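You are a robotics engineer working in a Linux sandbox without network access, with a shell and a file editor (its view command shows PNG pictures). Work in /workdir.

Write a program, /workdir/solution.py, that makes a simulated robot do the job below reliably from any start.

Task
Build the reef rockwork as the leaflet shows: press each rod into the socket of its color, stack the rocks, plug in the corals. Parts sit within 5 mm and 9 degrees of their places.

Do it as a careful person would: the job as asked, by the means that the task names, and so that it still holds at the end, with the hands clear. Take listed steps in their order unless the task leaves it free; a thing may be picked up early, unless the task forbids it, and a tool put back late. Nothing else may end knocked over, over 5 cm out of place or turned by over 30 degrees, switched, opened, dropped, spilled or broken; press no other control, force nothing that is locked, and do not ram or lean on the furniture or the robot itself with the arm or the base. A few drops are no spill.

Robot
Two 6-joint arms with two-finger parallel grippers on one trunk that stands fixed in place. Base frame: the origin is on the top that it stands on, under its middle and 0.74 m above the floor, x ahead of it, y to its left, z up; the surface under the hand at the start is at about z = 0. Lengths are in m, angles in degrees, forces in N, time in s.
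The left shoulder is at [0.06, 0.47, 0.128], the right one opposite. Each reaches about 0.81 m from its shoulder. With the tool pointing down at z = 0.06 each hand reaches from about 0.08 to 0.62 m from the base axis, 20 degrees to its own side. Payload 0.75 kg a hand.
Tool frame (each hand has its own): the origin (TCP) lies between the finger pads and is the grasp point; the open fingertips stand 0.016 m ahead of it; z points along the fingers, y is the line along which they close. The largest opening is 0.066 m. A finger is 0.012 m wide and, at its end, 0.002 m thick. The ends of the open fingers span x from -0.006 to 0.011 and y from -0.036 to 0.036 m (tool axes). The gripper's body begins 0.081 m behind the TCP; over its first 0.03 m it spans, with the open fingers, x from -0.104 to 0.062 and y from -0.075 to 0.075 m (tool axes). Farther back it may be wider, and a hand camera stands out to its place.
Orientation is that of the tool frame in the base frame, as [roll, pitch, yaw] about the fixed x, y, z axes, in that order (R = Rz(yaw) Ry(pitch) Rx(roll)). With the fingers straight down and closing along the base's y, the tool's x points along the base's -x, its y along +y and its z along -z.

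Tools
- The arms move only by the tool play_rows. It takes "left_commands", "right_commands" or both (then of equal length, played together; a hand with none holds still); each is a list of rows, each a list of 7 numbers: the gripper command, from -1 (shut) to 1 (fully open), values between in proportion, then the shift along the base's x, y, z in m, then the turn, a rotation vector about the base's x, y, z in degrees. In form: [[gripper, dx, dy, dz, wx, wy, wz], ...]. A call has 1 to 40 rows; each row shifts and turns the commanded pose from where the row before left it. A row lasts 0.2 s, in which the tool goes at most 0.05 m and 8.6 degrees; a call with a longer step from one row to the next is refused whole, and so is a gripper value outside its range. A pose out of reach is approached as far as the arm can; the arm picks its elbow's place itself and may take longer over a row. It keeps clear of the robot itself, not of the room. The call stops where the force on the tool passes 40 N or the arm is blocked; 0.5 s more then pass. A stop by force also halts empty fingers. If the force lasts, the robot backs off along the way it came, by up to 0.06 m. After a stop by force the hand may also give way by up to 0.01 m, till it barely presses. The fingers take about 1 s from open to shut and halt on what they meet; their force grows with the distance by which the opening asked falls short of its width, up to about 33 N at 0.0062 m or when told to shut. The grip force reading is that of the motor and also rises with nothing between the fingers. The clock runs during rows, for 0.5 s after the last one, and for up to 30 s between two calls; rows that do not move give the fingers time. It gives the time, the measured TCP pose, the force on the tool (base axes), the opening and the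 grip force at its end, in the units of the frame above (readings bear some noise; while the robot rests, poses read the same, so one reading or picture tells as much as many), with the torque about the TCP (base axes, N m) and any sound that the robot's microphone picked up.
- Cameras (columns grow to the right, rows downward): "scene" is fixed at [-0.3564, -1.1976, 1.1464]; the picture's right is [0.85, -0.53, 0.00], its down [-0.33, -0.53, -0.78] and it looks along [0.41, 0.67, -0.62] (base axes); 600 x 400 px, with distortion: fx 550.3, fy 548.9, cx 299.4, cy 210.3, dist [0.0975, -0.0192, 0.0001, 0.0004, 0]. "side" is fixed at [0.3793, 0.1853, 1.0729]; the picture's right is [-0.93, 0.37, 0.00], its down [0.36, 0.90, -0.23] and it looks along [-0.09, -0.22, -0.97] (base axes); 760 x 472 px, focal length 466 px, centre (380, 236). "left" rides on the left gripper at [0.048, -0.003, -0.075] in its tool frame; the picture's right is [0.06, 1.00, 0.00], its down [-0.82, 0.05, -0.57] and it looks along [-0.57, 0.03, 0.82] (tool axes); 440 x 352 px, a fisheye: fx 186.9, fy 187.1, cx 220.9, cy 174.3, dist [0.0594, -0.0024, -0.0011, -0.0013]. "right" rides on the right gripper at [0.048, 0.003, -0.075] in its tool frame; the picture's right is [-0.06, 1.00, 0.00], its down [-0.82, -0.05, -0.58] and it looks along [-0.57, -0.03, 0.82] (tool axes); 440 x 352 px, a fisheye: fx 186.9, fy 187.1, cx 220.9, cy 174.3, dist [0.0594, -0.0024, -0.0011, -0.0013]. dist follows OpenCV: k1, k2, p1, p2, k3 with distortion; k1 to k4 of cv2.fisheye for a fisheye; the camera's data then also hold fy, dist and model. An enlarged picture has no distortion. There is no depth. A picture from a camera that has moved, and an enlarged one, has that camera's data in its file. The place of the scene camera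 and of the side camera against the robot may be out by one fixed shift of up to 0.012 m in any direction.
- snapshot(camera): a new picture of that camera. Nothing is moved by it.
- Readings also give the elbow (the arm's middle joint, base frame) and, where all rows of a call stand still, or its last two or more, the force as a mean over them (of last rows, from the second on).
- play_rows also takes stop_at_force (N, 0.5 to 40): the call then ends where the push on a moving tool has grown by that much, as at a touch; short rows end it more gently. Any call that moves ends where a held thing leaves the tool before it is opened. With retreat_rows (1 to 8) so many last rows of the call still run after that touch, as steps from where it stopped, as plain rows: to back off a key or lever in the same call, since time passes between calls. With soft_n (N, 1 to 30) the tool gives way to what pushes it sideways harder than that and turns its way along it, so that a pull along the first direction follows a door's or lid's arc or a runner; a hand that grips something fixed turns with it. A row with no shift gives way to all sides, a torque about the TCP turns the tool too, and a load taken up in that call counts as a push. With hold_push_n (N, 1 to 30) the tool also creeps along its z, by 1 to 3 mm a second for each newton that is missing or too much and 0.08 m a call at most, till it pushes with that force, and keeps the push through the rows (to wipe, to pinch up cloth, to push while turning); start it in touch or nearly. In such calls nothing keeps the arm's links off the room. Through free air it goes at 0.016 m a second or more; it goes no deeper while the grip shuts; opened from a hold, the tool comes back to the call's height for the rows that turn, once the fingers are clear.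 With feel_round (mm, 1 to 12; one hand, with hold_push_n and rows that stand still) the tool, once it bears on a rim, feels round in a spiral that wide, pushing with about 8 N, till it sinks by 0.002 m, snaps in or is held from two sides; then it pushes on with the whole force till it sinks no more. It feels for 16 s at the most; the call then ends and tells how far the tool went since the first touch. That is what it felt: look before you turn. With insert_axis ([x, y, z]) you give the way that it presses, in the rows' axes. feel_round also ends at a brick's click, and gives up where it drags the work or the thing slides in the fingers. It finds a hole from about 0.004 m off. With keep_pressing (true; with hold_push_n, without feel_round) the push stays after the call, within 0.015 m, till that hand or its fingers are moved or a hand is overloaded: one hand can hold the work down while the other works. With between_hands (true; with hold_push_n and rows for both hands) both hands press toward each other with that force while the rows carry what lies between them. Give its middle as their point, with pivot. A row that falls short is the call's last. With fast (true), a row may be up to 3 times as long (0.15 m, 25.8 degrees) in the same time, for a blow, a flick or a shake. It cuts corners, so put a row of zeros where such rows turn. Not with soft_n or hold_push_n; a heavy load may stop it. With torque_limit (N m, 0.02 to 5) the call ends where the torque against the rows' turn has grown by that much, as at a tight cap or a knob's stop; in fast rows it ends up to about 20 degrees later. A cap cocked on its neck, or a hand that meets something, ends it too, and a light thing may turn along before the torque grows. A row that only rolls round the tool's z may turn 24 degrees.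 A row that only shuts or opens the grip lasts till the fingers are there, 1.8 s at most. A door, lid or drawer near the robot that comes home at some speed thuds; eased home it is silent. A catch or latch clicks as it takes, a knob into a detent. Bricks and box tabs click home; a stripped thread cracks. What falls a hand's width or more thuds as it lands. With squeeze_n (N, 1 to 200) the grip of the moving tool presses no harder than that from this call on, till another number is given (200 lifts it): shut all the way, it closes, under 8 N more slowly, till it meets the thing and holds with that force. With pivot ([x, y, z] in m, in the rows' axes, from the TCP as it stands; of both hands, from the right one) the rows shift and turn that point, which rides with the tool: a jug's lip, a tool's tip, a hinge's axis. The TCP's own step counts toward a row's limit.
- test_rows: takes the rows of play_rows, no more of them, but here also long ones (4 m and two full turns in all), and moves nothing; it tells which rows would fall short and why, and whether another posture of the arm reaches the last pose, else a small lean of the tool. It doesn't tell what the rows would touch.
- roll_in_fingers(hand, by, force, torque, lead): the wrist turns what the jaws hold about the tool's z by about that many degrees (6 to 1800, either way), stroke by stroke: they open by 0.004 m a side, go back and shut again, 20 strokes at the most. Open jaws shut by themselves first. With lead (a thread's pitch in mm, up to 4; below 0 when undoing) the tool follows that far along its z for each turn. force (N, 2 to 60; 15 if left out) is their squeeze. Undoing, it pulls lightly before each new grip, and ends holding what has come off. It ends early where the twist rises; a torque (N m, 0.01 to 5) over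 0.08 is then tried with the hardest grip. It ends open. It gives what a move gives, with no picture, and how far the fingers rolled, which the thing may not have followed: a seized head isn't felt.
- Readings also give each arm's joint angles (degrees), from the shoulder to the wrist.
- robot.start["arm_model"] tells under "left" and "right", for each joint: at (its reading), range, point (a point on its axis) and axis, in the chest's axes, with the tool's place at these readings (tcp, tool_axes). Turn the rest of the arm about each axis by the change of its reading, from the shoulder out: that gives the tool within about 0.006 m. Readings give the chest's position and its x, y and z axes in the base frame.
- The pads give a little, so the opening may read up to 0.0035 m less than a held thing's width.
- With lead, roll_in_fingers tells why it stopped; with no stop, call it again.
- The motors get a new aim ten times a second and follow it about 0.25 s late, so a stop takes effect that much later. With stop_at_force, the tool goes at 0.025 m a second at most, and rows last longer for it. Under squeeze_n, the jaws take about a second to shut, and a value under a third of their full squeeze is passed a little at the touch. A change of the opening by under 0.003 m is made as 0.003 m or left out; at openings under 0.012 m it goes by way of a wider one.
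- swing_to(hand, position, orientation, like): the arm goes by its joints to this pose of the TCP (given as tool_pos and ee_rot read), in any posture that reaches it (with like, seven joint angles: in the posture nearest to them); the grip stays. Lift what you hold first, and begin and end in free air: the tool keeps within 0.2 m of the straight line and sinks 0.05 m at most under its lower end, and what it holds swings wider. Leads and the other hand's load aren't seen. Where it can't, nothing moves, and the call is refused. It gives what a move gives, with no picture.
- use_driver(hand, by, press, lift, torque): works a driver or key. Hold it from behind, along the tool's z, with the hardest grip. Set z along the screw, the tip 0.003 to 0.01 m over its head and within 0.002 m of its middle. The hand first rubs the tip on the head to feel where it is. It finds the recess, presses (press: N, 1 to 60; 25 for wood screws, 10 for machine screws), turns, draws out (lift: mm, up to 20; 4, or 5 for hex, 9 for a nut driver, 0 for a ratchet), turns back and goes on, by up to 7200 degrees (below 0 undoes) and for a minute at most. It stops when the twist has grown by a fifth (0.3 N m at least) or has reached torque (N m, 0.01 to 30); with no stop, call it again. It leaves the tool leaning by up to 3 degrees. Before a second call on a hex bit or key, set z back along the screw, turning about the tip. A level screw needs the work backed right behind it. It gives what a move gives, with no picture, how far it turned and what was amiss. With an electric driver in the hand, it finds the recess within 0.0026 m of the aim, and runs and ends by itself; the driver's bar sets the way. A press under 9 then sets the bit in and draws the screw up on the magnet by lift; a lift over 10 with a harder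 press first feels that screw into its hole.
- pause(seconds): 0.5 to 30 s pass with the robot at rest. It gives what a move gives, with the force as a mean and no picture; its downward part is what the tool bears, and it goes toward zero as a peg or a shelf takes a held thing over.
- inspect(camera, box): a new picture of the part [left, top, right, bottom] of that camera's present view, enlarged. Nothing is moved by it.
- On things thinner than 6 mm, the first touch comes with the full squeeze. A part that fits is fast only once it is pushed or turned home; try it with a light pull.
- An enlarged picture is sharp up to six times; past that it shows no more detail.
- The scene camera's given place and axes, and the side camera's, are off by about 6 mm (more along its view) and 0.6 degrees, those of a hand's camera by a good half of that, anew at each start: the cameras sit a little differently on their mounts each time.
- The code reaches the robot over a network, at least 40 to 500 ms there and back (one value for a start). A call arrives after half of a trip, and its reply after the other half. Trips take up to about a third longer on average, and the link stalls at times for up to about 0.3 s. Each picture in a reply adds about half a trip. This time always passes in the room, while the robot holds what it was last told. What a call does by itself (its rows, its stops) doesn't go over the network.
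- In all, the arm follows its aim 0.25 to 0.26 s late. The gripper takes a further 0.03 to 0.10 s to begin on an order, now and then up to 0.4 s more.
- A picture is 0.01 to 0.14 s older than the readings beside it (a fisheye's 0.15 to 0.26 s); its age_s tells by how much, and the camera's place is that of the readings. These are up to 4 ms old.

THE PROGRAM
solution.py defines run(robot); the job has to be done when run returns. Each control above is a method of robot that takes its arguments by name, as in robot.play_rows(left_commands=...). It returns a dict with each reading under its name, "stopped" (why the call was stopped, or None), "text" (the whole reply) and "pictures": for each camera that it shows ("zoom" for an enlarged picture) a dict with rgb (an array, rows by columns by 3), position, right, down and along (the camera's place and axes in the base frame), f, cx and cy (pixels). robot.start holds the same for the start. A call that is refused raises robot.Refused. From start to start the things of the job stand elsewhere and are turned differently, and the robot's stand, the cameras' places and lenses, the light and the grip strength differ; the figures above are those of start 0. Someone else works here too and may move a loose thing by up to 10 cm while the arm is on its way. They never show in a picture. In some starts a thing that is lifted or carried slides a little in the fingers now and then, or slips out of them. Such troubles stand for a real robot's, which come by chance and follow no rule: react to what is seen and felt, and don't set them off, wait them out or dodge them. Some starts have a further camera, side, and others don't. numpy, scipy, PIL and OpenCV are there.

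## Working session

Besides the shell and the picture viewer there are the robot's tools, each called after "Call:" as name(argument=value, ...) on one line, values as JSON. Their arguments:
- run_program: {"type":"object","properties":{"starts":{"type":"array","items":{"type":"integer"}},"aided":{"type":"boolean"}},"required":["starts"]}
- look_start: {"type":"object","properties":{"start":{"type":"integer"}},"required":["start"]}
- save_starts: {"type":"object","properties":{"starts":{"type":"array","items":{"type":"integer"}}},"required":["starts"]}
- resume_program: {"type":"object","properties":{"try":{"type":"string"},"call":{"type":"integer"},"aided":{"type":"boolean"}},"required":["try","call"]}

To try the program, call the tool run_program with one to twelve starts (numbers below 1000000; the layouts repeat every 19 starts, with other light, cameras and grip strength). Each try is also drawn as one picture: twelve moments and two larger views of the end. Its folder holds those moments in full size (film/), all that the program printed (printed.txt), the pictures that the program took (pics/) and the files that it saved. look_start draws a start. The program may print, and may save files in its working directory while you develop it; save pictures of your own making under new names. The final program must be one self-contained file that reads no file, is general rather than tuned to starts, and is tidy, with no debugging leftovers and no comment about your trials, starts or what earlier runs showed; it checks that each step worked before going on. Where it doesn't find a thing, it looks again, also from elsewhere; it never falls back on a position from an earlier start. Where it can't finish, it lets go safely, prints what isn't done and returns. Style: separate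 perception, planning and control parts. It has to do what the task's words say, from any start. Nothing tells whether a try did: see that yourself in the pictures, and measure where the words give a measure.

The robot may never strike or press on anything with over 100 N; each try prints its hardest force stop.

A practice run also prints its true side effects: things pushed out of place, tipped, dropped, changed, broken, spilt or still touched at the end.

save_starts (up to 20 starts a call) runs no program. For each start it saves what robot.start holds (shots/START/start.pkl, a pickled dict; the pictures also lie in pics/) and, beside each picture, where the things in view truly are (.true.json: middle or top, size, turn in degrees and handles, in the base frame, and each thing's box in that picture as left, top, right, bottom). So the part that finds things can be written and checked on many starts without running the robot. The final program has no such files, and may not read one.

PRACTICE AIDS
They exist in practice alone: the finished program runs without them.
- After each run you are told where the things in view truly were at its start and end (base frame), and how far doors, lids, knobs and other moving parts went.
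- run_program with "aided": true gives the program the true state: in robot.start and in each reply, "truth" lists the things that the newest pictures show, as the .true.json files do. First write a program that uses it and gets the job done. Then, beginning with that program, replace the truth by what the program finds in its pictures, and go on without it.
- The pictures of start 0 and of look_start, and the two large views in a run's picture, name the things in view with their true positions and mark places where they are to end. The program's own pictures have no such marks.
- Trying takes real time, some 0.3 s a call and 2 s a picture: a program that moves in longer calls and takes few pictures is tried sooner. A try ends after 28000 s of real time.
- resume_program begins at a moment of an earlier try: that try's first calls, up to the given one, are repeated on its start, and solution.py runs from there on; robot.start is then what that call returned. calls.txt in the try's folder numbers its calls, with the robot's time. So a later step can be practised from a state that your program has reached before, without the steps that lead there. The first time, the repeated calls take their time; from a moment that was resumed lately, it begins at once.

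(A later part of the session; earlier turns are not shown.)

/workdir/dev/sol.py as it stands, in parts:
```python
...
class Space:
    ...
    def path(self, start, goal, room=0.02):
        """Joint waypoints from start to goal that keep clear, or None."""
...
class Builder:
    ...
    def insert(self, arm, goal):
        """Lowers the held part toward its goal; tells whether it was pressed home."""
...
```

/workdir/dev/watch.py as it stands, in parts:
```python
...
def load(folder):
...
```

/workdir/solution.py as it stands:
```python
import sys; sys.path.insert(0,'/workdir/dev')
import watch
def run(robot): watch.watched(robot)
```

```bash
cd /workdir; cat dev/edit.py dev/watch.py /tmp/tr.sh dev/tplan.py; cat dev/src/50_space.py
```

```text
def sub(p,*pairs):
    p='/workdir/dev/src/'+p; s=open(p).read()
    for a,b in zip(pairs[::2],pairs[1::2]):
        assert s.count(a)==1,(p,a,s.count(a)); s=s.replace(a,b)
    open(p,'w').write(s)
"""Dev wrapper: runs sol.run with logging (truth only for the log)."""
import sys,pickle,traceback,copy,os; sys.path.insert(0,'/workdir/dev')
import sol
from sol import *
np.set_printoptions(suppress=True,linewidth=200,precision=1)
LOG={'views':[],'fits':[],'states':[],'calls':[]}
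R=[None]; T0=time.time(); OUT=[None]
NAME={'plate':'rock base plate'}
class Spy:
    def __init__(s,r): s.r=r; s.start=r.start; s.Refused=r.Refused; s.truth={t['name']:t for t in r.start.get('truth',[]) or []}; s.n=0; s.t=0; s.fresh=set()
    def __getattr__(s,k):
        f=getattr(s.r,k)
        def g(**kw):
            o=f(**kw); s.n+=1; s.t=o.get('time_s',s.t)
            if k=='play_rows':
                LOG['calls'].append((s.n,kw,{x:y for x,y in o.items() if x not in ('pictures','truth')}))
                extra=[l for l in o['text'].split('\n') if l.strip() and not l.startswith(('left','right','chest','time_s','stops so far'))]
                if extra or o['stopped']: say('!!',o['stopped'],str(extra)[:260])
            for t in o.get('truth',[]) or []:
                old=s.truth.get(t['name'])
                if old and t['name'] not in s.fresh and norm(np.subtract(old['centre'],t['centre']))>.012 and not any(a.load is not None and a.load.name==t['name'] for a in (B[0].crew.arms.values() if B[0] else ())):
                    say('** moved',t['name'],old['centre'],old['yaw'],old['tilt'],'->',t['centre'],t['yaw'],t['tilt'])
                s.truth[t['name']]=t
            return o
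        return g
B=[None]
def say(*a):
    if OUT[0] is None: OUT[0]=open('trace.txt','w')
    print('%4d %4.0f'%(R[0].n if R[0] else 0,R[0].t if R[0] else 0),*a,file=OUT[0],flush=True)
def err(thing,frame):
    t=R[0].truth.get(NAME.get(thing.name,thing.name)) if R[0] else None
    if t is None: return ''
    e=(apply(frame,UP*thing.height/2)-t['centre'])*1e3
    return 'err %s tilt %.0f/%.0f'%(e,np.degrees(tilt_of(frame)),t['tilt'])+('' if isinstance(thing,RoundPart) else ' yaw %.0f'%np.degrees(wrap(heading_of(frame[:3,0])-rad(t['yaw']))))
def fs(fit): return 'None' if fit is None else 'a%.2f s%.2f n%d'%(fit.agreement,fit.seen,getattr(fit,'count',0))
def ids(views): return [getattr(v,'id',-1) for v in views]
def wrap_fn(owner,name,after):
    f=getattr(owner,name)
    def g(*a,**k):
        t=time.process_time(); r=f(*a,**k); after(r,time.process_time()-t,*a,**k); return r
    setattr(owner,name,g)
def frames(sc): return [(None if t.frame is None else t.frame.copy(),t.placed) for t in sc.things]
def rec(kind,thing,views,fit,guess=None):
    LOG['fits'].append(dict(kind=kind,name=thing.name,views=ids(views),fit=fit,guess=guess,scene=frames(B[0].scene),truth=dict(R[0].truth),n=R[0].n))
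def on_view(v,dt,crew,arm,*a,**k):
    v.id=len(LOG['views']); c=copy.copy(v); c.rgb=cv2.imencode('.jpg',v.rgb,[1,97,cv2.IMWRITE_JPEG_SAMPLING_FACTOR,cv2.IMWRITE_JPEG_SAMPLING_FACTOR_444])[1]; c.n=R[0].n; c.truth=dict(R[0].truth); LOG['views'].append(c)
DEPTH=[0]
def install_hooks():
    wrap_fn(Crew,'look',on_view); wrap_fn(Crew,'look_at_load',on_view)
    def f(r,dt,thing,views,scene,area=None,*a,**k):
        rec('locate',thing,views,r); say('locate',thing.name,fs(r),err(thing,r.frame) if r else '','%.0fs'%dt, ids(views) if len(views)<4 else '')
    wrap_fn(sol,'locate',f)
    ft=sol.fit_thing
    def fit_thing(thing,views,scene,guess,*a,**k):
        r=ft(thing,views,scene,guess,*a,**k)
        if sys._getframe(1).f_code.co_name=='track': rec('track',thing,views,r,guess); say(' track',thing.name,fs(r),'d',difference(guess,r.frame)[:3]*1e3,err(thing,r.frame),ids(views))
        return r
    sol.fit_thing=fit_thing
    def f(r,dt,part,views,scene,guess,*a): rec('built',part,views,r,guess); say(' built',part.name,fs(r),'d',difference(guess,r.frame)[:3]*1e3,err(part,r.frame),ids(views))
    wrap_fn(sol,'fit_built',f)
    def f(r,dt,part,views,scene,guess):
        if isinstance(part,Coral): rec('built',part,views,r,guess); say(' plugged',part.name,fs(r),*(('d',difference(guess,r.frame)[:3]*1e3,err(part,r.frame)) if r else ()),ids(views))
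    wrap_fn(sol,'fit_placed',f)
    def f(r,dt,view,scene): r and say(' PLATE MOVED',view.id)
    wrap_fn(sol,'plate_has_moved',f)
    def f(r,dt,arm,q): say(' accepts',r)
    wrap_fn(Arm,'accepts',f)
    def f(r,dt,part,view,scene,guess): rec('close',part,[view],r,guess); say(' close',fs(r),'d',difference(guess,r.frame)[:3]*1e3,err(part,r.frame),view.id)
    wrap_fn(sol,'fit_close',f)
    def f(r,dt,part,view,held):
        r,slid=r
        if slid: say(' SLID')
        rec('held',part,[view],r,held); h=inverse(view.tool)@r.frame; d=difference(held,h)
        say(' held',fs(r),'gap %.1f'%(view.gap*1e3),'d',d[:3]*1e3,np.degrees(d[3:]),err(part,r.frame),view.id)
    wrap_fn(sol,'fit_held',f)
    def f(r,dt,point,views,scene): rec('plate',scene.plate,views,r); say(' plate',fs(r),err(scene.plate,r.frame),ids(views))
    wrap_fn(sol,'fit_plate',f)
    def f(r,dt,part,views,scene): r or say(' supports FAIL')
    wrap_fn(sol,'fit_supports',f)
    def f(r,dt,*a): say('calibrate',np.percentile(r[1],[50,85,100]).round(2).tolist(),len(r[1]),err(B[0].scene.plate,r[0]),*[np.round(m.errors/ERROR_SPREADS,1) for m in a[0]])
    wrap_fn(sol,'calibrate',f)
    def f(c,dt,pl,part,*a):
        say(' carry',None if c is None else '%s pitch %.0f roll %.0f %s'%(c.side,-np.degrees(np.arctan2(c.grasp[2,0],-c.grasp[2,2])),np.degrees(np.arcsin(c.grasp[2,1])),'' if c.final else 'STOP %s'%(c.target[:2,3]*1e3)),'%.0fs'%dt)
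    wrap_fn(Planner,'carry',f)
    P=[]
    def f(r,dt,arm,target,point,force): P.append((force,apply(arm.tool,point),arm.reply[arm.side+'_ft_force'][2]))
    wrap_fn(Arm,'push',f)
    bd=Arm.bear_down
    def bear_down(arm,target,point,*a,**k):
        P.clear(); g=apply(target,point); e0=(apply(arm.tool,point)-g)*1e3
        try: r=bd(arm,target,point,*a,**k)
        finally: say(' down',e0,' '.join('%d:%.0f'%(f,m)+'(%.1f %.1f %.1f)'%tuple((p-g)*1e3) for f,p,m in P))
        return r
    Arm.bear_down=bear_down
    def f(r,dt,arm,target,point=np.zeros(3),**k): say(' settle',(apply(arm.tool,point)-apply(target,point))*1e3)
    wrap_fn(Arm,'settle',f)
    def f(r,dt,self,arm,part):
        o=self.scene.offset(part); say(' check',r,'%.1f %.1f %.1f'%(o[0]*1e3,o[1]*1e3,np.degrees(o[2])),'TRUE',true_off(part))
    wrap_fn(Builder,'check',f)
    plan=Builder.advance
    def plan2(self,part):
        say('==',part.name,'real %.0f'%(time.time()-T0)); LOG['states'].append((R[0].n,part.name,snapshot(self))); return plan(self,part)
    Builder.advance=plan2
    init=Builder.__init__
    def init2(self,robot): init(self,robot); B[0]=self
    Builder.__init__=init2
    def pr(*a): say('PRINT',*a); print(R[0].n,*a)
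    sol.print=pr
def snapshot(b):
    arms=list(b.crew.arms.values()); r=b.robot; b.robot=None; fl=b.failures; b.failures=None; b.crew.__dict__.pop('prepare',None)
    for a in arms: a.robot=None; a.reply={k:v for k,v in a.reply.items() if k not in ('pictures','truth')}
    s=pickle.dumps(b); b.robot=r; b.failures=fl
    for a in arms: a.robot=r
    return s
def true_off(part):
    T=R[0].truth
    if part.name not in T or 'rock base plate' not in T: return ''
    p,t=T['rock base plate'],T[part.name]; P=flat_pose(*p['centre'][:2],rad(p['yaw']))
    e=(apply(inverse(P@part.seat),np.array(t['centre']))-UP*part.height/2)*1e3
    return '%s t%d'%(e,t['tilt'])+(' y%d'%np.degrees(wrap(rad(t['yaw']-p['yaw']))) if isinstance(part,Rock) else '')
def dump():
    for v in LOG['views']:
        for k in ('tones','clear'): v.__dict__.pop(k,None)
    pickle.dump(LOG,open('log.pkl','wb'))
def watched(robot,body=None):
    R[0]=Spy(robot); install_hooks()
    try: (body or sol.run)(R[0])
    except Exception: say(traceback.format_exc()); print(traceback.format_exc()[-900:])
    if B[0] and R[0].truth:
        for p in B[0].scene.parts: say('END',p.name,true_off(p))
    print('calls',R[0].n,'real %.0f cpu %.0f'%(time.time()-T0,time.process_time())); dump()
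def resumed(robot,folder,n):
    L=pickle.load(open(f'/workdir/runs/{folder}/log.pkl','rb')); n0,name,s=[x for x in L['states'] if x[0]==n][0]
    def body(r):
        b=pickle.loads(s); b.robot=r; r.n=n0; B[0]=b
        for a in b.crew.arms.values(): a.robot=r
        names=[p.name for p in b.scene.parts]
        b.failures=(Trouble,r.Refused); b.undone=b.scene.parts[names.index(name):]; b.crew.prepare=lambda: None
        sol.Builder=lambda robot: b
        sol.run(r)
    watched(robot,body)
# ---- offline helpers
def load(folder):
    L=pickle.load(open(f'/workdir/runs/{folder}/log.pkl','rb'))
    for m in {id(v.model):v.model for v in L['views']}.values():
        if not hasattr(m,'given'):
            m.given=Kinematics.__new__(Kinematics); m.given.__dict__.update({k:getattr(m,k) for k in ('shoulder','upper','fore','hand','stops','low','high')}); m.errors=np.r_[m.errors,np.zeros(5)]
    class V:
        def __getitem__(s,i):
            if isinstance(i,(list,tuple)): return [s[k] for k in i]
            v=copy.copy(L['views'][i]); v.rgb=cv2.imdecode(v.rgb,1); return v
    L['V']=V(); return L
def scene_of(rec):
    sc=Scene()
    for t,(f,p) in zip(sc.things,rec['scene']): t.frame,t.placed=f,p
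    return sc,[t for t in sc.things if t.name==rec['name']][0]
def overlay(view,contours,im=None,col=(255,0,0)):
    im=view.rgb.copy() if im is None else im
    for c in contours:
        if len(c.points):
            for p in view.project(c.points): cv2.circle(im,tuple(int(x) for x in np.clip((p-.5)*16,-3e4,3e4)),10 if view.lens.fisheye else 20,col,-1,cv2.LINE_AA,4)
    return im
#!/bin/bash
# folder lo hi [width]
awk -v a=$2 -v b=$3 '$1>=a && $1<=b' /workdir/runs/$1/trace.txt | sed -E 's/ +/ /g; s/\((-?[0-9.]+) (-?[0-9.]+) (-?[0-9.]+)\)/(\1,\2,\3)/g' | cut -c1-${4:-300}
from harness import *
import time,json,glob
def layout(n):
    s=pickle.load(open(f'/workdir/shots/{n}/start.pkl','rb')); T={}
    for f in glob.glob(f'/workdir/shots/{n}/pics/*.true.json'):
        j=json.load(open(f)); T.update({t['name']:t for t in (j if isinstance(j,list) else j['things'])})
    sc=Scene()
    for p in sc.parts:
        t=T[p.name]; p.frame=truth_frame(t)
        if t['tilt']>5:
            R=about(2,rad({0:195,2:150}[n%19]))@about(1,rad(t['tilt'])); p.frame=pose(np.array(t['centre'])-R@UP*p.height/2,R)
    for h,k in zip(sc.holders+[sc.plate,sc.leaflet],('rod holder','frag holder','rock base plate','leaflet')):
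        if k in T: h.frame=truth_frame(T[k])
    return s,sc
if __name__=='__main__':
  for n in map(int,sys.argv[1:]):
    s,sc=layout(n); P=Planner(sc,[ArmModel(s,k) for k in ('left','right')],lambda *a:True); out=[]; t0=time.time()
    for p in sc.parts:
        o=p.name[:3]
        for k in range(3):
            c=P.carry(p)
            if c is None: o+='!!NONE'; break
            pitch=np.degrees(np.arctan2(c.grasp[2,0],-c.grasp[2,2])); roll=np.degrees(np.arcsin(c.grasp[2,1]))
            cl=[P.space(c.side,p,[p]).clearance(P.models[c.side].solve(c.source@c.grasp))[0]]
            own=P.space(c.side,p).own_clearance(P.models[c.side].solve(c.source@c.grasp))[0]; pitch=-pitch
            o+=('{%.0f}'%(own*1e3) if own<.008 else '')+':%s%d%s'%(c.side[0].upper(),round(pitch),'r' if abs(roll)>1 else '')+('(%.0f)'%(cl[0]*1e3) if cl[0]<.005 else ''); p.frame=c.target
            if c.final: break
            o+='[%.2f,%.2f]'%tuple(c.target[:2,3])
        p.frame=sc.goal(p); p.placed=True; out.append(o)
    print(n,round(time.time()-t0),' '.join(out),flush=True)
# =============================================================================
# Planning: free space and paths
# =============================================================================

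LOOSE_TOP = 0.07  # longer ways stay over this height, in case a loose part has been moved into them


def arm_blocks(model, q):
    """An arm as an obstacle to the other one."""
    elbow, wrist, tool = model.links(q)
    return [capsule(model.shoulder, elbow, 0.055), capsule(elbow, wrist, 0.055),
            Block(tool @ pose((-0.03, 0.0, -0.1)), (0.095, 0.076, 0.116), 0.01)]


def trunk_blocks(models):
    """The mast and the arms' pedestals."""
    blocks = [capsule((0, 0, -0.05), (0, 0, 0.03), 0.056), capsule((0, 0, 0.06), (-0.18, 0, 0.6), 0.036)]
    for model in models:
        foot = model.shoulder * (1, 1, 0)
        blocks += [capsule(foot, foot + 0.05 * UP, 0.066), capsule(foot, model.shoulder, 0.052),
                   Block(pose(foot), (0.088, 0.088, 0.004), 0.012)]
    return blocks


class Space:
    """Tells how far one arm, with what it carries, stays from the obstacles."""

    def __init__(self, model, blocks, gap=FULL_GAP, load=None, touched=()):
        self.model, self.blocks, self.touched = model, list(blocks), list(touched)
        self.hand = np.vstack([finger_spheres(gap), PALM_SPHERES - (0, 0, 0, 0.006)])
        self.near = np.vstack([finger_spheres(gap)] + ([] if load is None else [load]))

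    def clearance(self, q):
        """Clearance for joint vectors (n, 6).

        Fingers and load may come close to things; the hand's body and the arm need more room,
        also from the blocks in `touched`, which the fingers and the load are meant to meet.
        """
        elbow, wrist, tool = self.model.links(np.atleast_2d(q))
        near_points, near_radii = apply(tool, self.near[:, :3]), self.near[:, 3]
        steps = np.linspace(0.0, 1.0, 8)[:, None]
        forearm = elbow[:, None] * steps + wrist[:, None] * (1 - steps)
        far_points = np.concatenate([apply(tool, PALM_SPHERES[:, :3]), forearm], axis=1)
        far_radii = np.r_[PALM_SPHERES[:, 3], np.full(8, 0.04)] + 0.005
        gaps = [(far_points[..., 2] - far_radii).min(axis=1),
                (near_points[..., 2] - near_radii).min(axis=1) + 0.004]
        for block in self.blocks:
            gaps.append((block.distance(near_points) - near_radii).min(axis=1))
        for block in self.blocks + self.touched:
            gaps.append((block.distance(far_points) - far_radii).min(axis=1))
        return np.min(gaps, axis=0)

    def own_clearance(self, q):
        """Clearance from the zones round the arm's pedestal and upper arm in which the robot may refuse to go."""
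        elbow, _, tool = self.model.given.links(np.atleast_2d(q) - self.model.offsets)
        shoulder, points = self.model.shoulder, apply(tool, self.hand[:, :3])
        pedestal = np.maximum(norm(points[..., :2] - shoulder[:2]) - 0.127, points[..., 2] - 0.088)
        along, offset = (elbow - shoulder)[:, None], points - shoulder
        share = np.clip((offset * along).sum(axis=-1) / self.model.upper ** 2, 0.0, 1.0)
        distances = np.minimum(pedestal, norm(offset - share[..., None] * along) - 0.063)
        return (distances - self.hand[:, 3]).min(axis=1)

    def lowest(self, q):
        """The height of the lowest point of the fingers and their load."""
        return (apply(self.model.forward(q), self.near[:, :3])[..., 2] - self.near[:, 3]).min(axis=-1)

    def admits(self, tools, room=0.004):
        """Joints for tool poses (n, 4, 4), and their clearance (-1 where out of reach or too tight)."""
        q = self.model.solve(tools)
        clear = np.full(len(q), -1.0)
        reached = self.model.slack(q) > 0
        if reached.any():
            clear[reached] = np.minimum(self.clearance(q[reached]), self.own_clearance(q[reached]) + room - 0.005)
        return q, np.where(clear >= room, clear, -1.0)

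    def raised(self, q, height):
        """The posture with the tool higher by so much, drawn in where the arm needs that."""
        tool = shifted(self.model.forward(q), height * UP)
        inward = -np.array([np.cos(q[0]), np.sin(q[0]), 0.0])
        pulls = np.array([0.0, 0.01, 0.02, 0.04, 0.06, 0.09, -0.03, -0.06, 0.13, 0.18])
        options = self.model.solve(pose(tool[:3, 3] + np.outer(pulls, inward), tool[:3, :3]))
        usable = (self.model.slack(options) > min(0.0, self.model.slack(q))) & (np.abs(options - q).max(axis=1) < 1.5)
        return options[np.argmax(usable)] if usable.any() else q

    def path(self, start, goal, room=0.02):
        """Joint waypoints from start to goal that keep clear, or None."""
        end_points = self.model.forward(np.array([start, goal]))[:, :3, 3]
        least = end_points[:, 2].min()
        if norm(np.diff(end_points[:, :2], axis=0)) > 0.06:
            least = max(least, LOOSE_TOP + (end_points[:, 2] - self.lowest(np.array([start, goal]))).max())
        neutral = self.model.solve(pose(self.model.shoulder + (0.3, 0.0, 0.15), hand_rotation(0.0)))

        def climb(q, height):
            lift = height - self.model.forward(q)[2, 3]
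            return [self.raised(q, part * lift) for part in (0.0, 1 / 3, 2 / 3, 1.0)] if lift > 0 else [q]

        def routes():
            for height in np.arange(least, 0.36, 0.03):
                yield climb(start, height) + climb(goal, height)[::-1]
            for height, share in itertools.product((0.2, 0.3), (0.5, 0.0, 1.0)):
                first, last = climb(start, height), climb(goal, height)[::-1]
                drawn_in = [np.r_[q[0], neutral[1:5], start[5] * (1 - share) + goal[5] * share]
                            for q in (start, goal)]
                yield first + drawn_in + last

        def keeps(samples, measure, wanted):
            # Near a tight end the path only has to be about as clear as that end.
            away = norm(self.model.forward(samples)[:, None, :3, 3] - end_points)
            near_ends = measure([start, goal]) - 0.002 + 0.15 * np.maximum(away - 0.04, 0.0)
            return np.all(measure(samples) >= np.minimum(wanted, near_ends.min(axis=1)))

        for wanted in (room, room / 3):
            for route in routes():
                samples = self.sampled(route)
                if keeps(samples, self.clearance, wanted) and keeps(samples, self.own_clearance, wanted - room):
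                    return route
        return None

    def sampled(self, route):
        pieces = [route[0][None]]
        for a, b in zip(route, route[1:]):
            count = int(np.abs(b - a) @ (0.6, 0.6, 0.5, 0.2, 0.2, 0.1) / 0.02) + 1
            pieces.append(np.linspace(a, b, count + 1)[1:])
        return np.vstack(pieces)
```

```bash
cd /workdir; cat dev/src/20_geometry.py | sed -n 1,175p; ls runs/027* ; ls runs | tail -30
```

```text
# =============================================================================
# Geometry: poses are 4x4 matrices, angles are radians
# =============================================================================

UP = np.array([0.0, 0.0, 1.0])
DOWN = np.diag([-1.0, 1.0, -1.0])
rad = np.radians


def turn(vector):
    return Rotation.from_rotvec(vector).as_matrix()


def turn_vector(matrix):
    return Rotation.from_matrix(matrix).as_rotvec()


def about(axis, angle):
    """Rotation(s) about the coordinate axis 0, 1 or 2."""
    return turn(np.multiply.outer(angle, np.eye(3)[axis]))


def pose(position=(0.0, 0.0, 0.0), rotation=np.eye(3)):
    shape = np.broadcast_shapes(np.shape(position)[:-1], np.shape(rotation)[:-2])
    result = np.zeros(shape + (4, 4))
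    result[..., :3, :3] = rotation
    result[..., :3, 3] = position
    result[..., 3, 3] = 1.0
    return result


def flat_pose(x, y, yaw, z=0.0):
    return pose((x, y, z), about(2, yaw))


def inverse(frame):
    return np.linalg.inv(frame)


def apply(frame, points):
    """Points (n, 3) of a frame, or of a stack of frames, in the parent frame."""
    points = np.asarray(points, float)
    if points.ndim == 1:
        return frame[..., :3, :3] @ points + frame[..., :3, 3]
    return points @ np.swapaxes(frame[..., :3, :3], -1, -2) + frame[..., None, :3, 3]


def shifted(frame, shift):
    result = frame.copy()
    result[..., :3, 3] += shift
    return result


def nudged(frame, step, pivot=None):
    """The frame shifted by step[:3] and turned by step[3:] about a point of the parent frame."""
    pivot = frame[:3, 3] if pivot is None else pivot
    rotation = turn(step[3:6])
    return pose(pivot + step[:3] + rotation @ (frame[:3, 3] - pivot), rotation @ frame[:3, :3])


def difference(start, end):
    """The step that nudged() needs to take one frame to the other."""
    return np.r_[end[:3, 3] - start[:3, 3], turn_vector(end[:3, :3] @ start[:3, :3].T)]


def nearest(frames, frame):
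    """The one of several frames that is turned most like the given one."""
    return frames[np.argmax(np.einsum("nij,ij->n", frames[:, :3, :3], frame[:3, :3]))]


def norm(vectors):
    return np.linalg.norm(vectors, axis=-1)


def unit(vectors):
    return vectors / (norm(vectors)[..., None] + 1e-12)


def wrap(angle):
    return (angle + np.pi) % (2 * np.pi) - np.pi


def heading_of(vector):
    return np.arctan2(vector[..., 1], vector[..., 0])


def tilt_of(frame):
    return np.arccos(np.clip(frame[..., 2, 2], -1.0, 1.0))


def circle(radius, z=0.0, count=48):
    angles = np.arange(count) * 2 * np.pi / count
    return np.c_[radius * np.cos(angles), radius * np.sin(angles), np.full(count, z)]


def hand_rotation(heading, pitch=0.0, roll=0.0):
    """Fingers down, the camera looking along the heading; pitch tips the fingers that way too."""
    return about(2, heading) @ about(1, -np.asarray(pitch)) @ about(0, roll) @ DOWN


class Kinematics:
    """Closed-form model of one arm.

    Its joint vector holds the waist's heading, the angles of the upper arm from the vertical
    and of the forearm from the upper arm, the forearm's roll, and the wrist's pitch and roll.
    """

    def __init__(self, model, chest):
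        points = np.array(model["point"]) + chest
        self.shoulder = points[1]
        self.upper = norm(points[3] - points[1])
        self.fore = norm(points[5] - points[3])
        self.hand = norm(np.array(model["tcp"]) + chest - points[5])
        arm = points[3] - points[1]
        crank = np.arctan2(norm(arm[:2]), arm[2])
        crank *= np.sign(arm[:2] @ (points[5] - points[1])[:2])
        crank -= rad(model["at"][1])
        limits = rad(np.delete(np.array(model["range"], float), 2, axis=0))
        limits += np.array([0.0, crank, -crank, 0.0, 0.0, 0.0])[:, None]
        self.stops = limits.T
        self.low, self.high = limits[:, 0] + rad(4), limits[:, 1] - rad(4)
        # Keep away from the stretched elbow and from the wrist's singular posture.
        self.low[2], self.low[4] = rad(16), rad(14)
        self.low[3], self.high[3] = rad(-115), rad(115)

    def links(self, q):
        """Elbow, wrist and tool pose."""
        q = np.asarray(q)
        waist = about(2, q[..., 0])
        forearm = waist @ about(1, q[..., 1] + q[..., 2])
        elbow = self.shoulder + self.upper * (waist @ about(1, q[..., 1]))[..., 2]
        wrist = elbow + self.fore * forearm[..., 2]
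        tool = forearm @ about(2, q[..., 3]) @ about(1, q[..., 4]) @ about(2, q[..., 5])
        return elbow, wrist, pose(wrist + self.hand * tool[..., 2], tool)

    def forward(self, q):
        return self.links(q)[2]

    def solve(self, tool):
        """Joints for tool pose(s); a pose out of reach gives a stretched elbow."""
        reach = tool[..., :3, 3] - self.hand * tool[..., :3, 2] - self.shoulder
        waist = heading_of(reach)
        cosine = (norm(reach) ** 2 - self.upper ** 2 - self.fore ** 2) / (2 * self.upper * self.fore)
        elbow = np.arccos(np.clip(cosine, -1.0, 1.0))
        upper = np.arctan2(norm(reach[..., :2]), reach[..., 2]) - np.arctan2(
            self.fore * np.sin(elbow), self.upper + self.fore * np.cos(elbow))
        rest = np.swapaxes(about(2, waist) @ about(1, upper + elbow), -1, -2) @ tool[..., :3, :3]
        return np.stack([waist, upper, elbow,
                         np.arctan2(rest[..., 1, 2], rest[..., 0, 2]),
                         np.arccos(np.clip(rest[..., 2, 2], -1.0, 1.0)),
                         np.arctan2(rest[..., 2, 1], -rest[..., 2, 0])], axis=-1)

    def slack(self, q):
        """How far the nearest joint is from its limit."""
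        return np.minimum(q - self.low, self.high - q).min(axis=-1)

    def jacobian(self, q):
        here = self.forward(q)
        return np.array([difference(here, moved) for moved in self.forward(q + 1e-5 * np.eye(6))]).T / 1e-5
runs/027_start1009:
calls.txt
film
film.png
log.pkl
pics
printed.txt
solution.py
trace.txt

runs/027_start1010:
calls.txt
film
film.png
log.pkl
pics
printed.txt
solution.py
trace.txt

runs/027_start1013:
calls.txt
film
film.png
log.pkl
pics
printed.txt
solution.py
trace.txt

runs/027_start1023:
calls.txt
film
film.png
log.pkl
pics
printed.txt
solution.py
trace.txt
010_start67
011_start19
011_start271
011_start334
012_start19
013_start19
014_start19
015_start19
016_start334
017_start38
017_start40
017_start61
017_start82
018_start61
019_start61
020_start61
021_start334
022_start19
022_start334
023_start1009
023_start1013
023_start1022
023_start1024
024_start19
025_start19
026_start19
027_start1009
027_start1010
027_start1013
027_start1023
```

```bash
cd /workdir; cat > /tmp/t.py <<'E'
import pickle,sys,re,collections
sys.path.insert(0,'/workdir/dev')
import watch
C=collections.Counter(); ex={}
for f in ['027_start1009','027_start1010','027_start1013','027_start1023']:
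    L=watch.load(f)
    for n,kw,o in L['calls']:
        for l in o['text'].split('\n'):
            if re.match(r'(left|right)_\w+( angles)?:|chest|time_s',l) or not l.strip(): continue
            k=re.sub(r'[-\d.]+','#',l)[:90]; C[k]+=1; ex[k]=(f,n,len(list(kw.values())[0]),l[:420])
for k,c in C.most_common(25): print(c,ex[k])
E
python3 /tmp/t.py; /tmp/tr.sh 027_start1010 150 260 330 | head -50
```

```text
1193 ('027_start1023', 713, 14, "left joints allow a turn about the tool's z of: [170.0, -170.0]")
612 ('027_start1023', 544, 19, "right joints allow a turn about the tool's z of: [170.0, -170.0]")
209 ('027_start1010', 652, 8, 'stops so far: 1')
202 ('027_start1023', 703, 3, 'left_mean force: [0.71, -1.3, 0.25]')
202 ('027_start1023', 703, 3, 'right_mean force: [-0.08, -0.11, -0.14]')
12 ('027_start1023', 215, 2, 'heard: snap')
5 ('027_start1010', 542, 5, 'stopped in row 3 (left hand): the held thing left the tool; the commanded pose is now the measured one')
3 ('027_start1010', 542, 5, 'heard: thud')
1 ('027_start1009', 294, 6, "right hand out of reach, approached as far as the arm can: row 4 (row 4: the arm would meet the robot's body; short by 0.008 m and 0.0 degrees)")
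1 ('027_start1010', 333, 6, 'stopped in row 5 (left hand): the arm was blocked; the commanded pose is now the measured one')
1 ('027_start1010', 588, 18, 'heard: pop, thud')
1 ('027_start1010', 588, 18, 'stopped in row 17 (right hand): the held thing left the tool; the commanded pose is now the measured one')
 154 338 !! None ['heard: snap']
 155 340 down [-0.4 -0.6 16. ] 0:1(-0.0,-0.1,12.3) 0:3(-0.7,0.7,9.8) 0:1(-0.9,0.7,9.7) 5:1(-0.7,-0.2,1.8) 0:3(-0.5,1.2,0.6) 0:1(-0.5,1.2,0.6) 5:6(-0.6,1.5,0.4) 10:14(-0.6,1.2,-0.6) 0:-0(-0.7,1.3,-0.7)
 161 351 built orange rod a0.95 s0.85 n196 d [ 0.2 -0.3 0.5] err [1.3 0.6 0.5] tilt 0/180 [57, 58]
 161 351 check True 0.0 0.0 0.0 TRUE [-0.9 0.7 -0. ] t180
 161 351 == yellow rod real 336
 161 351 carry left pitch 20 roll 0 1s
 167 368 track yellow rod a0.94 s0.69 n93 d [-1.3 -0.1 0.1] err [1.2 0.8 0.1] tilt 0/0 [59, 60]
 167 368 track plate a0.45 s0.45 n355 d [-1.6 -6.4 0. ] err [-1.4 -5.3 0. ] tilt 0/0 yaw 4 [59, 60]
 167 368 track holder a0.84 s0.49 n119 d [-0.4 0. -0.6] [59, 60]
 167 368 track long arch rock a0.94 s0.60 n200 d [ 0.7 -0.2 -0.1] err [ 2. 0.1 -0.1] tilt 0/0 yaw 179 [59, 60]
 167 368 track green rod a0.00 s0.00 n0 d [0. 0. 0.] err [2.4 1.1 0. ] tilt 0/0 [59, 60]
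 167 368 carry left pitch 20 roll 0 1s
 170 375 close a0.96 s0.72 n51 d [0.1 0.3 0.2] err [1.2 1. 0.3] tilt 0/0 61
 172 379 settle [ 0.3 0.2 -0.5]
 174 382 down [0.2 1.1 0.7] 0:0(0.2,1.0,0.6)
 177 386 held a0.97 s0.43 n37 gap 8.7 d [ 1. 0.2 -0.2] [ 0.5 0.4 -0.2] err [1.4 1.6 0.5] tilt 1/1 62
 181 394 plate a0.69 s0.10 n77 err [ 2.1 0.9 -0. ] tilt 0/0 yaw -1 [63, 64]
 184 397 held a1.00 s0.44 n38 gap 8.7 d [ 1. 0.3 -0.2] [ 0.4 0.4 -0.2] err [ 0.7 0.8 -0.1] tilt 1/0 66
 188 406 settle [-0.6 -1.2 0.6]
 196 416 !! None ['heard: snap']
 197 418 down [-0.6 -1.2 16.6] 0:2(-0.7,-0.6,13.6) 0:4(-0.2,-0.8,11.5) 0:6(-0.6,-1.2,11.1) 5:1(-1.9,2.0,4.5) 0:2(-1.4,1.2,1.9) 0:4(-1.4,0.3,1.0) 0:5(-1.0,-0.6,1.0) 5:12(-0.7,-0.6,-0.3) 0:-1(-0.9,-0.5,-0.3)
 203 428 built yellow rod a0.95 s0.77 n123 d [-1.7 0.2 0. ] err [0.1 1.1 0. ] tilt 0/2 [67, 68]
 203 428 check True 0.0 0.0 0.0 TRUE [ 0.3 -0.1 -0. ] t2
 203 428 == green rod real 401
 203 428 carry left pitch 20 roll 0 1s
 208 440 track green rod a0.97 s0.75 n126 d [-0.3 -0.2 -0.5] err [ 2.3 1. -0.5] tilt 0/0 [69, 70]
 208 440 track holder a0.93 s0.96 n214 d [ 0. 0. -0.1] [69, 70]
 208 440 carry left pitch 20 roll 0 1s
 211 446 close a1.00 s0.74 n59 d [ 0.1 -0.9 -0.2] err [ 2.4 0.2 -0.8] tilt 0/0 71
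 213 450 settle [-0.6 -0.2 0.3]
 216 454 down [-1.8 1.6 1.3] 0:-1(-0.3,1.1,0.2) 0:-1(-0.4,0.8,1.6)
 219 458 held a0.98 s0.51 n50 gap 8.7 d [ 0.9 0.4 -0.3] [ 0.4 0.7 -0.1] err [ 1.6 0.1 44.9] tilt 1/0 72
 223 466 plate a1.00 s0.11 n88 err [ 0.5 1.2 -0. ] tilt 0/0 yaw -1 [73, 74]
 226 470 held a1.00 s0.52 n51 gap 8.7 d [ 1.1 0.4 -0.7] [ 0.3 0.6 -0.2] err [ 233.4 -274.1 25. ] tilt 1/0 76
 230 479 settle [ 0.4 -0.3 1.7]
 232 481 !! None ['heard: snap']
 233 483 down [ 0.4 -0.3 17.7] 0:6(0.8,-0.6,17.5) 5:10(1.3,-1.4,16.5) 0:-0(1.5,-1.5,16.5)
 235 484 held a0.85 s0.54 n53 gap 8.7 d [ 4. 0.3 -0.6] [ 0.4 1.7 -0.2] err [ 1.3 -0.3 15.5] tilt 1/0 77
 237 488 settle [-0.5 0.8 -0.4]
 242 495 down [-0.5 0.8 15.6] 0:9(-0.1,0.4,15.5) 5:12(0.1,0.1,15.5) 7:12(0.0,0.2,15.5) 9:15(-0.1,0.1,15.5) 0:3(-0.1,0.2,15.4)
 243 495 held a0.81 s0.54 n53 gap 8.7 d [ 3.4 0.3 -0.9] [ 0.3 1.4 -0.2] err [ 1.3 -1.5 15.8] tilt 0/0 78
 245 497 held a0.81 s0.54 n53 gap 8.7 d [ 3.3 0.3 -0.9] [ 0.3 1.4 -0.2] err [ 1.4 -1.5 15.8] tilt 0/0 79
 249 505 settle [ 1.2 1.7 -0.2]
 253 511 down [ 1.2 1.7 15.8] 0:1(1.3,1.7,15.8) 5:10(1.3,1.4,15.8) 9:14(1.6,1.4,15.8) 0:0(1.4,1.9,15.7)
 254 511 held a0.77 s0.53 n52 gap 8.7 d [ 3.3 0.2 -0.9] [ 0.4 1.3 -0.2] err [ 1. -1.9 15.9] tilt 0/0 80
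 256 513 held a0.79 s0.53 n52 gap 8.7 d [ 3.1 0.2 -0.9] [ 0.4 1.3 -0.2] err [ 1.1 -1.9 15.9] tilt 0/0 81
 259 519 settle [-0.6 0.1 -0.3]
```

```bash
cd /workdir; ls runs/024_start19 runs/025_start19 runs/026_start19; head -c 1500 runs/025_start19/printed.txt; echo; head -c 800 runs/026_start19/printed.txt; echo; grep -n "text" runs/026_start19/solution.py | head; cat dev/src/35_contour.py
```

```text
runs/024_start19:
calls.txt
film
film.png
pics
printed.txt
probe.pkl
solution.py

runs/025_start19:
calls.txt
film
film.png
pics
printed.txt
solution.py

runs/026_start19:
calls.txt
film
film.png
pics
printed.txt
probe.pkl
solution.py
0 beige Y-6 [p0 r0] Y-7 [p9 r0] Y-5 [p-12 r0] Y-1 [p0 r-8]
0 pink Y-11 [p19 r0] Y1 [p20 r-7] Y-9 [p-12 r0] Y-10 [p30 r-6]
2 beige n-31 n-30 n-28 n-29 n-28 n-28 n-32 n-30 n-28 n-29 n-28 n-29 n-30 n-33 n-35 n-35 n-29 n-27 n-28 n-30 n-27 n-33 n-32
3 purple n-17 n-21 n-22 n-16 n-16 n-16 n-17 n-16 n-17 n-16 n-13 n-13 n-13 n-13 n-17 n-17 n-13 n-13 n-13 n-13 n-13 n-13 n-13 n-17 Y-13 [p-25 r7] n-13 n-14 n-28 n-23 Y-23 [p30 r-6] n-22 n-22 n-23 n-43
13 purple Y-5 [p9 r0] Y-3 [p19 r0] n-9 Y-3 [p-12 r0] Y-2 [p10 r7]
14 purple n-6 n-4 n-7 n-6 n-5 n-1 n-3 n-2 n-4 n-8 n-1 n-9 n-1 n-2 n-1 Y-1 [p-25 r-7] n-3 n-1 n-14 n-3 n-14 n-4 n-14 n-4 n-10 n-11 n-14 Y-1 [p30 r6] n-17 n-17 n-6 n-20 n-21 n-9 n-22 n-24 n-29 n-29 n-35 n-2 Y-1 [p40 r6] n-8
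16 teal n-24 Y-28 [p52 r0] n-24 n-26 Y-30 [p52 r0] n-30 n-29 n-32 n-28 n-26 n-34 n-30 n-29 n-30 n-34 n-35 Y-8 [p0 r0] Y-12 [p0 r0]
5 teal Y1 [p-19 r0] Y-2 [p-19 r0] Y0 [p-33 r0] Y-5 [p29 r0]
6 green b Y-0 [p-19 r0] Y-1 [p-33 r0] Y-6 [p-19 r0] Y-6 [p-33 r0]
6 beige Y-1 [p-12 r0] n-4 Y-1 [p19 r0] Y-5 [p0 r0] Y0 [p-25 r0]


18:            try: text=robot.test_rows(**{side+'_commands':rows})['text']
19:            except robot.Refused as e: text='REF '+str(e)
20:            out.append((side,qs,text,grip))
# =============================================================================
# Perception: fitting a thing's contours to pictures
# =============================================================================

@dataclass
class Contour:
    """Points in space at which a camera should see an edge, with the directions out of the thing."""
    points: np.ndarray
    normals: np.ndarray
    inside: object        # maps tones along the normals to how much they look like the inside
    spread: float         # how exactly the model describes the edge
    reach: float = 1.0    # the farthest that the edge is sought

    def past(self, blocks, eye):
        """The part of it that the blocks do not hide."""
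        free = np.ones(len(self.points), bool)
        for block in blocks:
            free &= ~block.hides(self.points + 0.001 * self.normals, eye)
        return Contour(self.points[free], self.normals[free], self.inside, self.spread, self.reach)


def coloured(*colours):
    return lambda tones: likeness(tones, *colours)


def dark(tones):
    brightness = np.exp(tones[..., 2])
    surround = np.percentile(brightness[:, -8:], 60)
    return np.clip(1.25 - 1.25 * brightness / surround, 0.0, 1.0)


def flattened(cloud, eye):
    """The points as seen from the eye, and their mean distance."""
    ahead = unit(unit(cloud - eye).mean(axis=0))
    across = unit(np.cross(ahead, np.eye(3)[np.argmin(np.abs(ahead))]))
    local = (cloud - eye) @ np.c_[across, np.cross(ahead, across), ahead]
    return local[:, :2] / np.maximum(local[:, 2:], 1e-3), local[:, 2].mean()


def hull_contour(cloud, eye, spacing=0.002):
    """Points and normals along the outline of a convex body, given as a cloud of points."""
    flat, distance = flattened(cloud, eye)
    order = cv2.convexHull(flat.astype(np.float32) * 1000, returnPoints=False)[:, 0]
    order = np.r_[order, order[0]]
    run = np.r_[0.0, np.cumsum(norm(np.diff(flat[order], axis=0)))] * distance
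    stations = np.linspace(0.0, run[-1], int(run[-1] / spacing) + 4, endpoint=False)
    return loop_contour(np.column_stack([np.interp(stations, run, cloud[order, k]) for k in range(3)]), eye)


def covered(points, cloud, eye):
    """Which points appear within the outline of a convex body."""
    flat = flattened(np.vstack([points, cloud]), eye)[0].astype(np.float32) * 1000
    hull = cv2.convexHull(flat[len(points):])
    return np.array([cv2.pointPolygonTest(hull, point.tolist(), False) > 0 for point in flat[:len(points)]])


def outermost(cloud, eye, count):
    """Numbers of the points of a densely sampled, star-shaped body that lie on its outline."""
    flat = flattened(cloud, eye)[0]
    flat -= flat.mean(axis=0)
    flat = flat @ np.linalg.cholesky(np.linalg.inv(flat.T @ flat))
    sectors = np.floor((heading_of(flat) / (2 * np.pi) % 1.0) * count)
    order = np.lexsort((norm(flat), sectors))
    return order[np.r_[np.diff(sectors[order]) > 0, True]]


def loop_contour(points, eye):
    """The points of a closed outline with their normals."""
    rays = unit(points - eye)
    normals = unit(np.cross(gaussian_filter1d(rays, 1.2, axis=0, order=1, mode="wrap"), rays))
    return points, normals * np.sign(((points - points.mean(axis=0)) * normals).sum())


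def rim_contour(frame, centre, radius, eye, count=28):
    """Points and normals along a circle that lies level in the frame."""
    spokes = circle(1.0, count=count) @ frame[:3, :3].T
    points = apply(frame, centre) + radius * spokes
    normals = unit(np.cross(np.cross(frame[:3, 2], spokes), points - eye))
    return points, normals * np.sign((normals * spokes).sum())


def find_edges(view, contour, reach):
    """How far along its normal each point's edge lies, how clear it is, and which points are in view."""
    steps = np.linspace(-1.5, 1.5, 49) * reach
    pixels = view.project(contour.points[:, None] + contour.normals[:, None] * steps[:, None])
    shown = view.shows(pixels)
    tones = view.sample(view.tones, pixels)
    means = uniform_filter1d(np.dstack([np.where(shown, contour.inside(tones), 0.0), tones]), 7, axis=1)
    places = np.arange(8, 41)
    inner, outer = means[:, places - 5], means[:, places + 5]
    # An edge is where the thing's colour ends or, before a background of a like colour, where the tone jumps.
    jump = np.clip(norm((inner - outer)[..., 1:] / (0.07, 0.07, 0.25)) - 0.6, 0.0, 1.0)
    drop = inner[..., 0] - outer[..., 0] * (1 - 0.6 * jump * (shown[:, places - 8] & shown[:, places + 8]))
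    drop *= shown[:, places - 3] & shown[:, places + 3]
    rough = np.argmax(drop * (1 - 0.3 * (steps[places] / reach) ** 2), axis=1)
    rows = np.arange(len(rough))
    change = norm(gaussian_filter1d(view.sample(view.rgb, pixels), 2.0, axis=1, order=1))
    near = np.exp(-0.5 * ((np.arange(49) - places[rough][:, None]) / 6.0) ** 2)
    peak = np.clip(np.argmax(change * near * shown, axis=1), 3, 45)
    for _ in range(3):
        peak = np.clip(peak + np.argmax(change[rows[:, None], peak[:, None] + (-1, 0, 1)], axis=1) - 1, 1, 47)
    before, top, after = (change[rows, peak + k] for k in (-1, 0, 1))
    part = np.clip(0.5 * (before - after) / np.minimum(before - 2 * top + after, -1e-6), -1.0, 1.0)
    return steps[peak] + part * (steps[1] - steps[0]), np.clip(drop[rows, rough], 0, 1), shown[:, 20:29].all(axis=1)


@dataclass
class Fit:
    frame: np.ndarray
    agreement: float  # share of the visible contour that lies on an edge
    seen: float       # share of the contour that is in view
    count: int        # of its points in view
    misfit: float     # mean distance of the contour from the edges


def fit_pose(contours, views, guess, spreads, reaches=(0.008, 0.004, 0.002, 0.0015), axes=np.eye(3), pivot=None, blocks=()):
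    """Moves a thing from the guessed pose till its contours lie on the pictures' edges.

    contours(frame, eye) lists them. The spreads say how far the pose may differ from the guess,
    along and about the axes through the pivot. The blocks may hide some of the thing.
    """
    pivot = guess[:3, 3] if pivot is None else pivot
    basis = np.kron(np.eye(2), axes) * spreads
    state = np.zeros(6)
    for reach in np.repeat(reaches, 2):
        step = basis @ state
        frame, rows = nudged(guess, step, pivot), []
        for view in views:
            sought = max(reach, 2.2 * view.grain(frame[:3, 3]))
            for contour in contours(frame, view.eye):
                if len(contour.points) == 0:
                    continue
                offsets, clarity, shown = find_edges(view, contour, min(sought, contour.reach))
                for block in (*blocks, *view.screens):
                    shown &= ~block.hides(contour.points + 0.001 * contour.normals, view.eye)
                slopes = np.c_[contour.normals, np.cross(contour.points - pivot - step[:3], contour.normals)]
                spread = np.full(len(offsets), max(contour.spread, sought / 5))
                rows.append(np.c_[slopes @ basis, offsets, spread, clarity * shown, shown])
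        rows = np.vstack(rows)
        slopes, (offsets, spread, clarity, shown) = rows[:, :6], rows[:, 6:].T
        trust, change = np.clip(2.5 * clarity - 0.3, 0.0, 1.0), np.zeros(6)
        for width in (6.0, 3.0, 2.0, 2.0):
            # Neighbouring points err alike, so each counts for less than a measurement of its own.
            weights = 0.3 * trust / spread ** 2 / (1 + ((offsets - slopes @ change) / (width * spread)) ** 2) ** 2
            change = np.linalg.solve(np.eye(6) + slopes.T * weights @ slopes, slopes.T * weights @ offsets - state)
        state = state + change
    misses = np.where(trust > 0.3, np.abs(offsets - slopes @ change), np.inf)
    count = max(shown.sum(), 1.0)
    return Fit(nudged(guess, basis @ state, pivot), (shown * (misses < 2.5 * spread)).sum() / count,
               shown.mean(), int(shown.sum()), (shown * np.minimum(misses, 0.0015)).sum() / count)
```

```bash
cd /workdir; cat > /tmp/t.py <<'E'
import pickle,re,collections
P=pickle.load(open('runs/026_start19/probe.pkl','rb'))
C=collections.Counter(); ex={}
for side,qs,text,grip in P:
    k=re.sub(r'[-\d.]+','#',text)[:70]; C[k]+=1; ex[k]=text[:520]
for k,c in C.most_common(6): print(c,repr(ex[k]))
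E
python3 /tmp/t.py; cat /tmp/vh.py; cat /tmp/ov.py
```

```text
263 "right hand would fall short: row 26, 27, 28, 29, 30, 31, 32, 33, 34, 35, 36, 37, 38 (row 26: the arm would meet the robot's body; short by 0.005 m and 0.0 degrees; no clear posture reaches the last pose from here)"
119 "left hand would fall short: row 24, 25, 26, 27, 28, 29, 30, 31, 32, 33, 34, 35, 36, 37, 38 (row 24: the arm would meet the robot's body; short by 0.009 m and 0.0 degrees; no clear posture reaches the last pose from here)"
46 "right hand would fall short: row 27, 28, 29, 30, 31, 32, 33, 34, 35, 36, 37, 38 (row 27: the arm would meet the robot's body; short by 0.004 m and 0.0 degrees; no clear posture reaches the last pose from here)"
34 "right hand would fall short: row 28, 29, 30, 31, 32, 33, 34, 35, 36, 37, 38 (row 28: the arm would meet the robot's body; short by 0.008 m and 0.0 degrees; no clear posture reaches the last pose from here)"
23 "left hand would fall short: row 27, 28, 29, 30, 31, 32, 33, 34, 35, 36, 37, 38 (row 27: the arm would meet the robot's body; short by 0.007 m and 0.0 degrees; no clear posture reaches the last pose from here)"
22 "left hand would fall short: row 26, 27, 28, 29, 30, 31, 32, 33, 34, 35, 36, 37, 38 (row 26: the arm would meet the robot's body; short by 0.005 m and 0.0 degrees; no clear posture reaches the last pose from here)"
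import sys; sys.path.insert(0,'/workdir/dev')
from watch import *
import plot
# folder view ids: raw view with the fit that used it and the mask's border
L=load(sys.argv[1]); ims=[]
for i in map(int,sys.argv[2:]):
    v=L['V'][i]; im=v.rgb.copy()
    cs,_=cv2.findContours(v.clear.astype(np.uint8),cv2.RETR_LIST,cv2.CHAIN_APPROX_NONE); cv2.drawContours(im,cs,-1,(0,255,255),1)
    rs=[r for r in L['fits'] if i in r['views'] and r['fit'] and len(r['views'])<4]
    for r in rs[:1]:
        sc,t=scene_of(r); im=overlay(v,t.contours(r['fit'].frame,v.eye),im)
    if v.lens.fisheye: im=im[:,44:396]
    ims.append(cv2.resize(im,(400,400),interpolation=cv2.INTER_AREA))
plot.grid(ims,min(len(ims),4 if len(ims)>6 else 3),'/tmp/a.png')
import sys; sys.path.insert(0,'/workdir/dev')
from watch import *
import plot
# usage: folder kind:name:n ...
L=load(sys.argv[1]); ims=[]
for a in sys.argv[2:]:
    kind,name,n=a.split(':')
    r=[r for r in L['fits'] if r['kind']==kind and r['name'].startswith(name) and r['n']==int(n)][0]
    sc,t=scene_of(r)
    for v in L['V'][r['views']][:4]:
        im=v.rgb.copy()
        if r['guess'] is not None and kind!='held': im=overlay(v,t.contours(r['guess'],v.eye),im,(0,0,255))
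        if r['fit']: im=overlay(v,t.contours(r['fit'].frame,v.eye),im)
        if v.lens.fisheye: im=im[:,44:396]
        ims.append(cv2.resize(im,(440,440),interpolation=cv2.INTER_AREA))
plot.grid(ims,min(len(ims),3) if len(ims)!=4 else 2,'/tmp/a.png')
```

```bash
cd /workdir; python3 /tmp/vh.py 027_start1010 72 76 77 78 80 81
```

```text
(no output)
```

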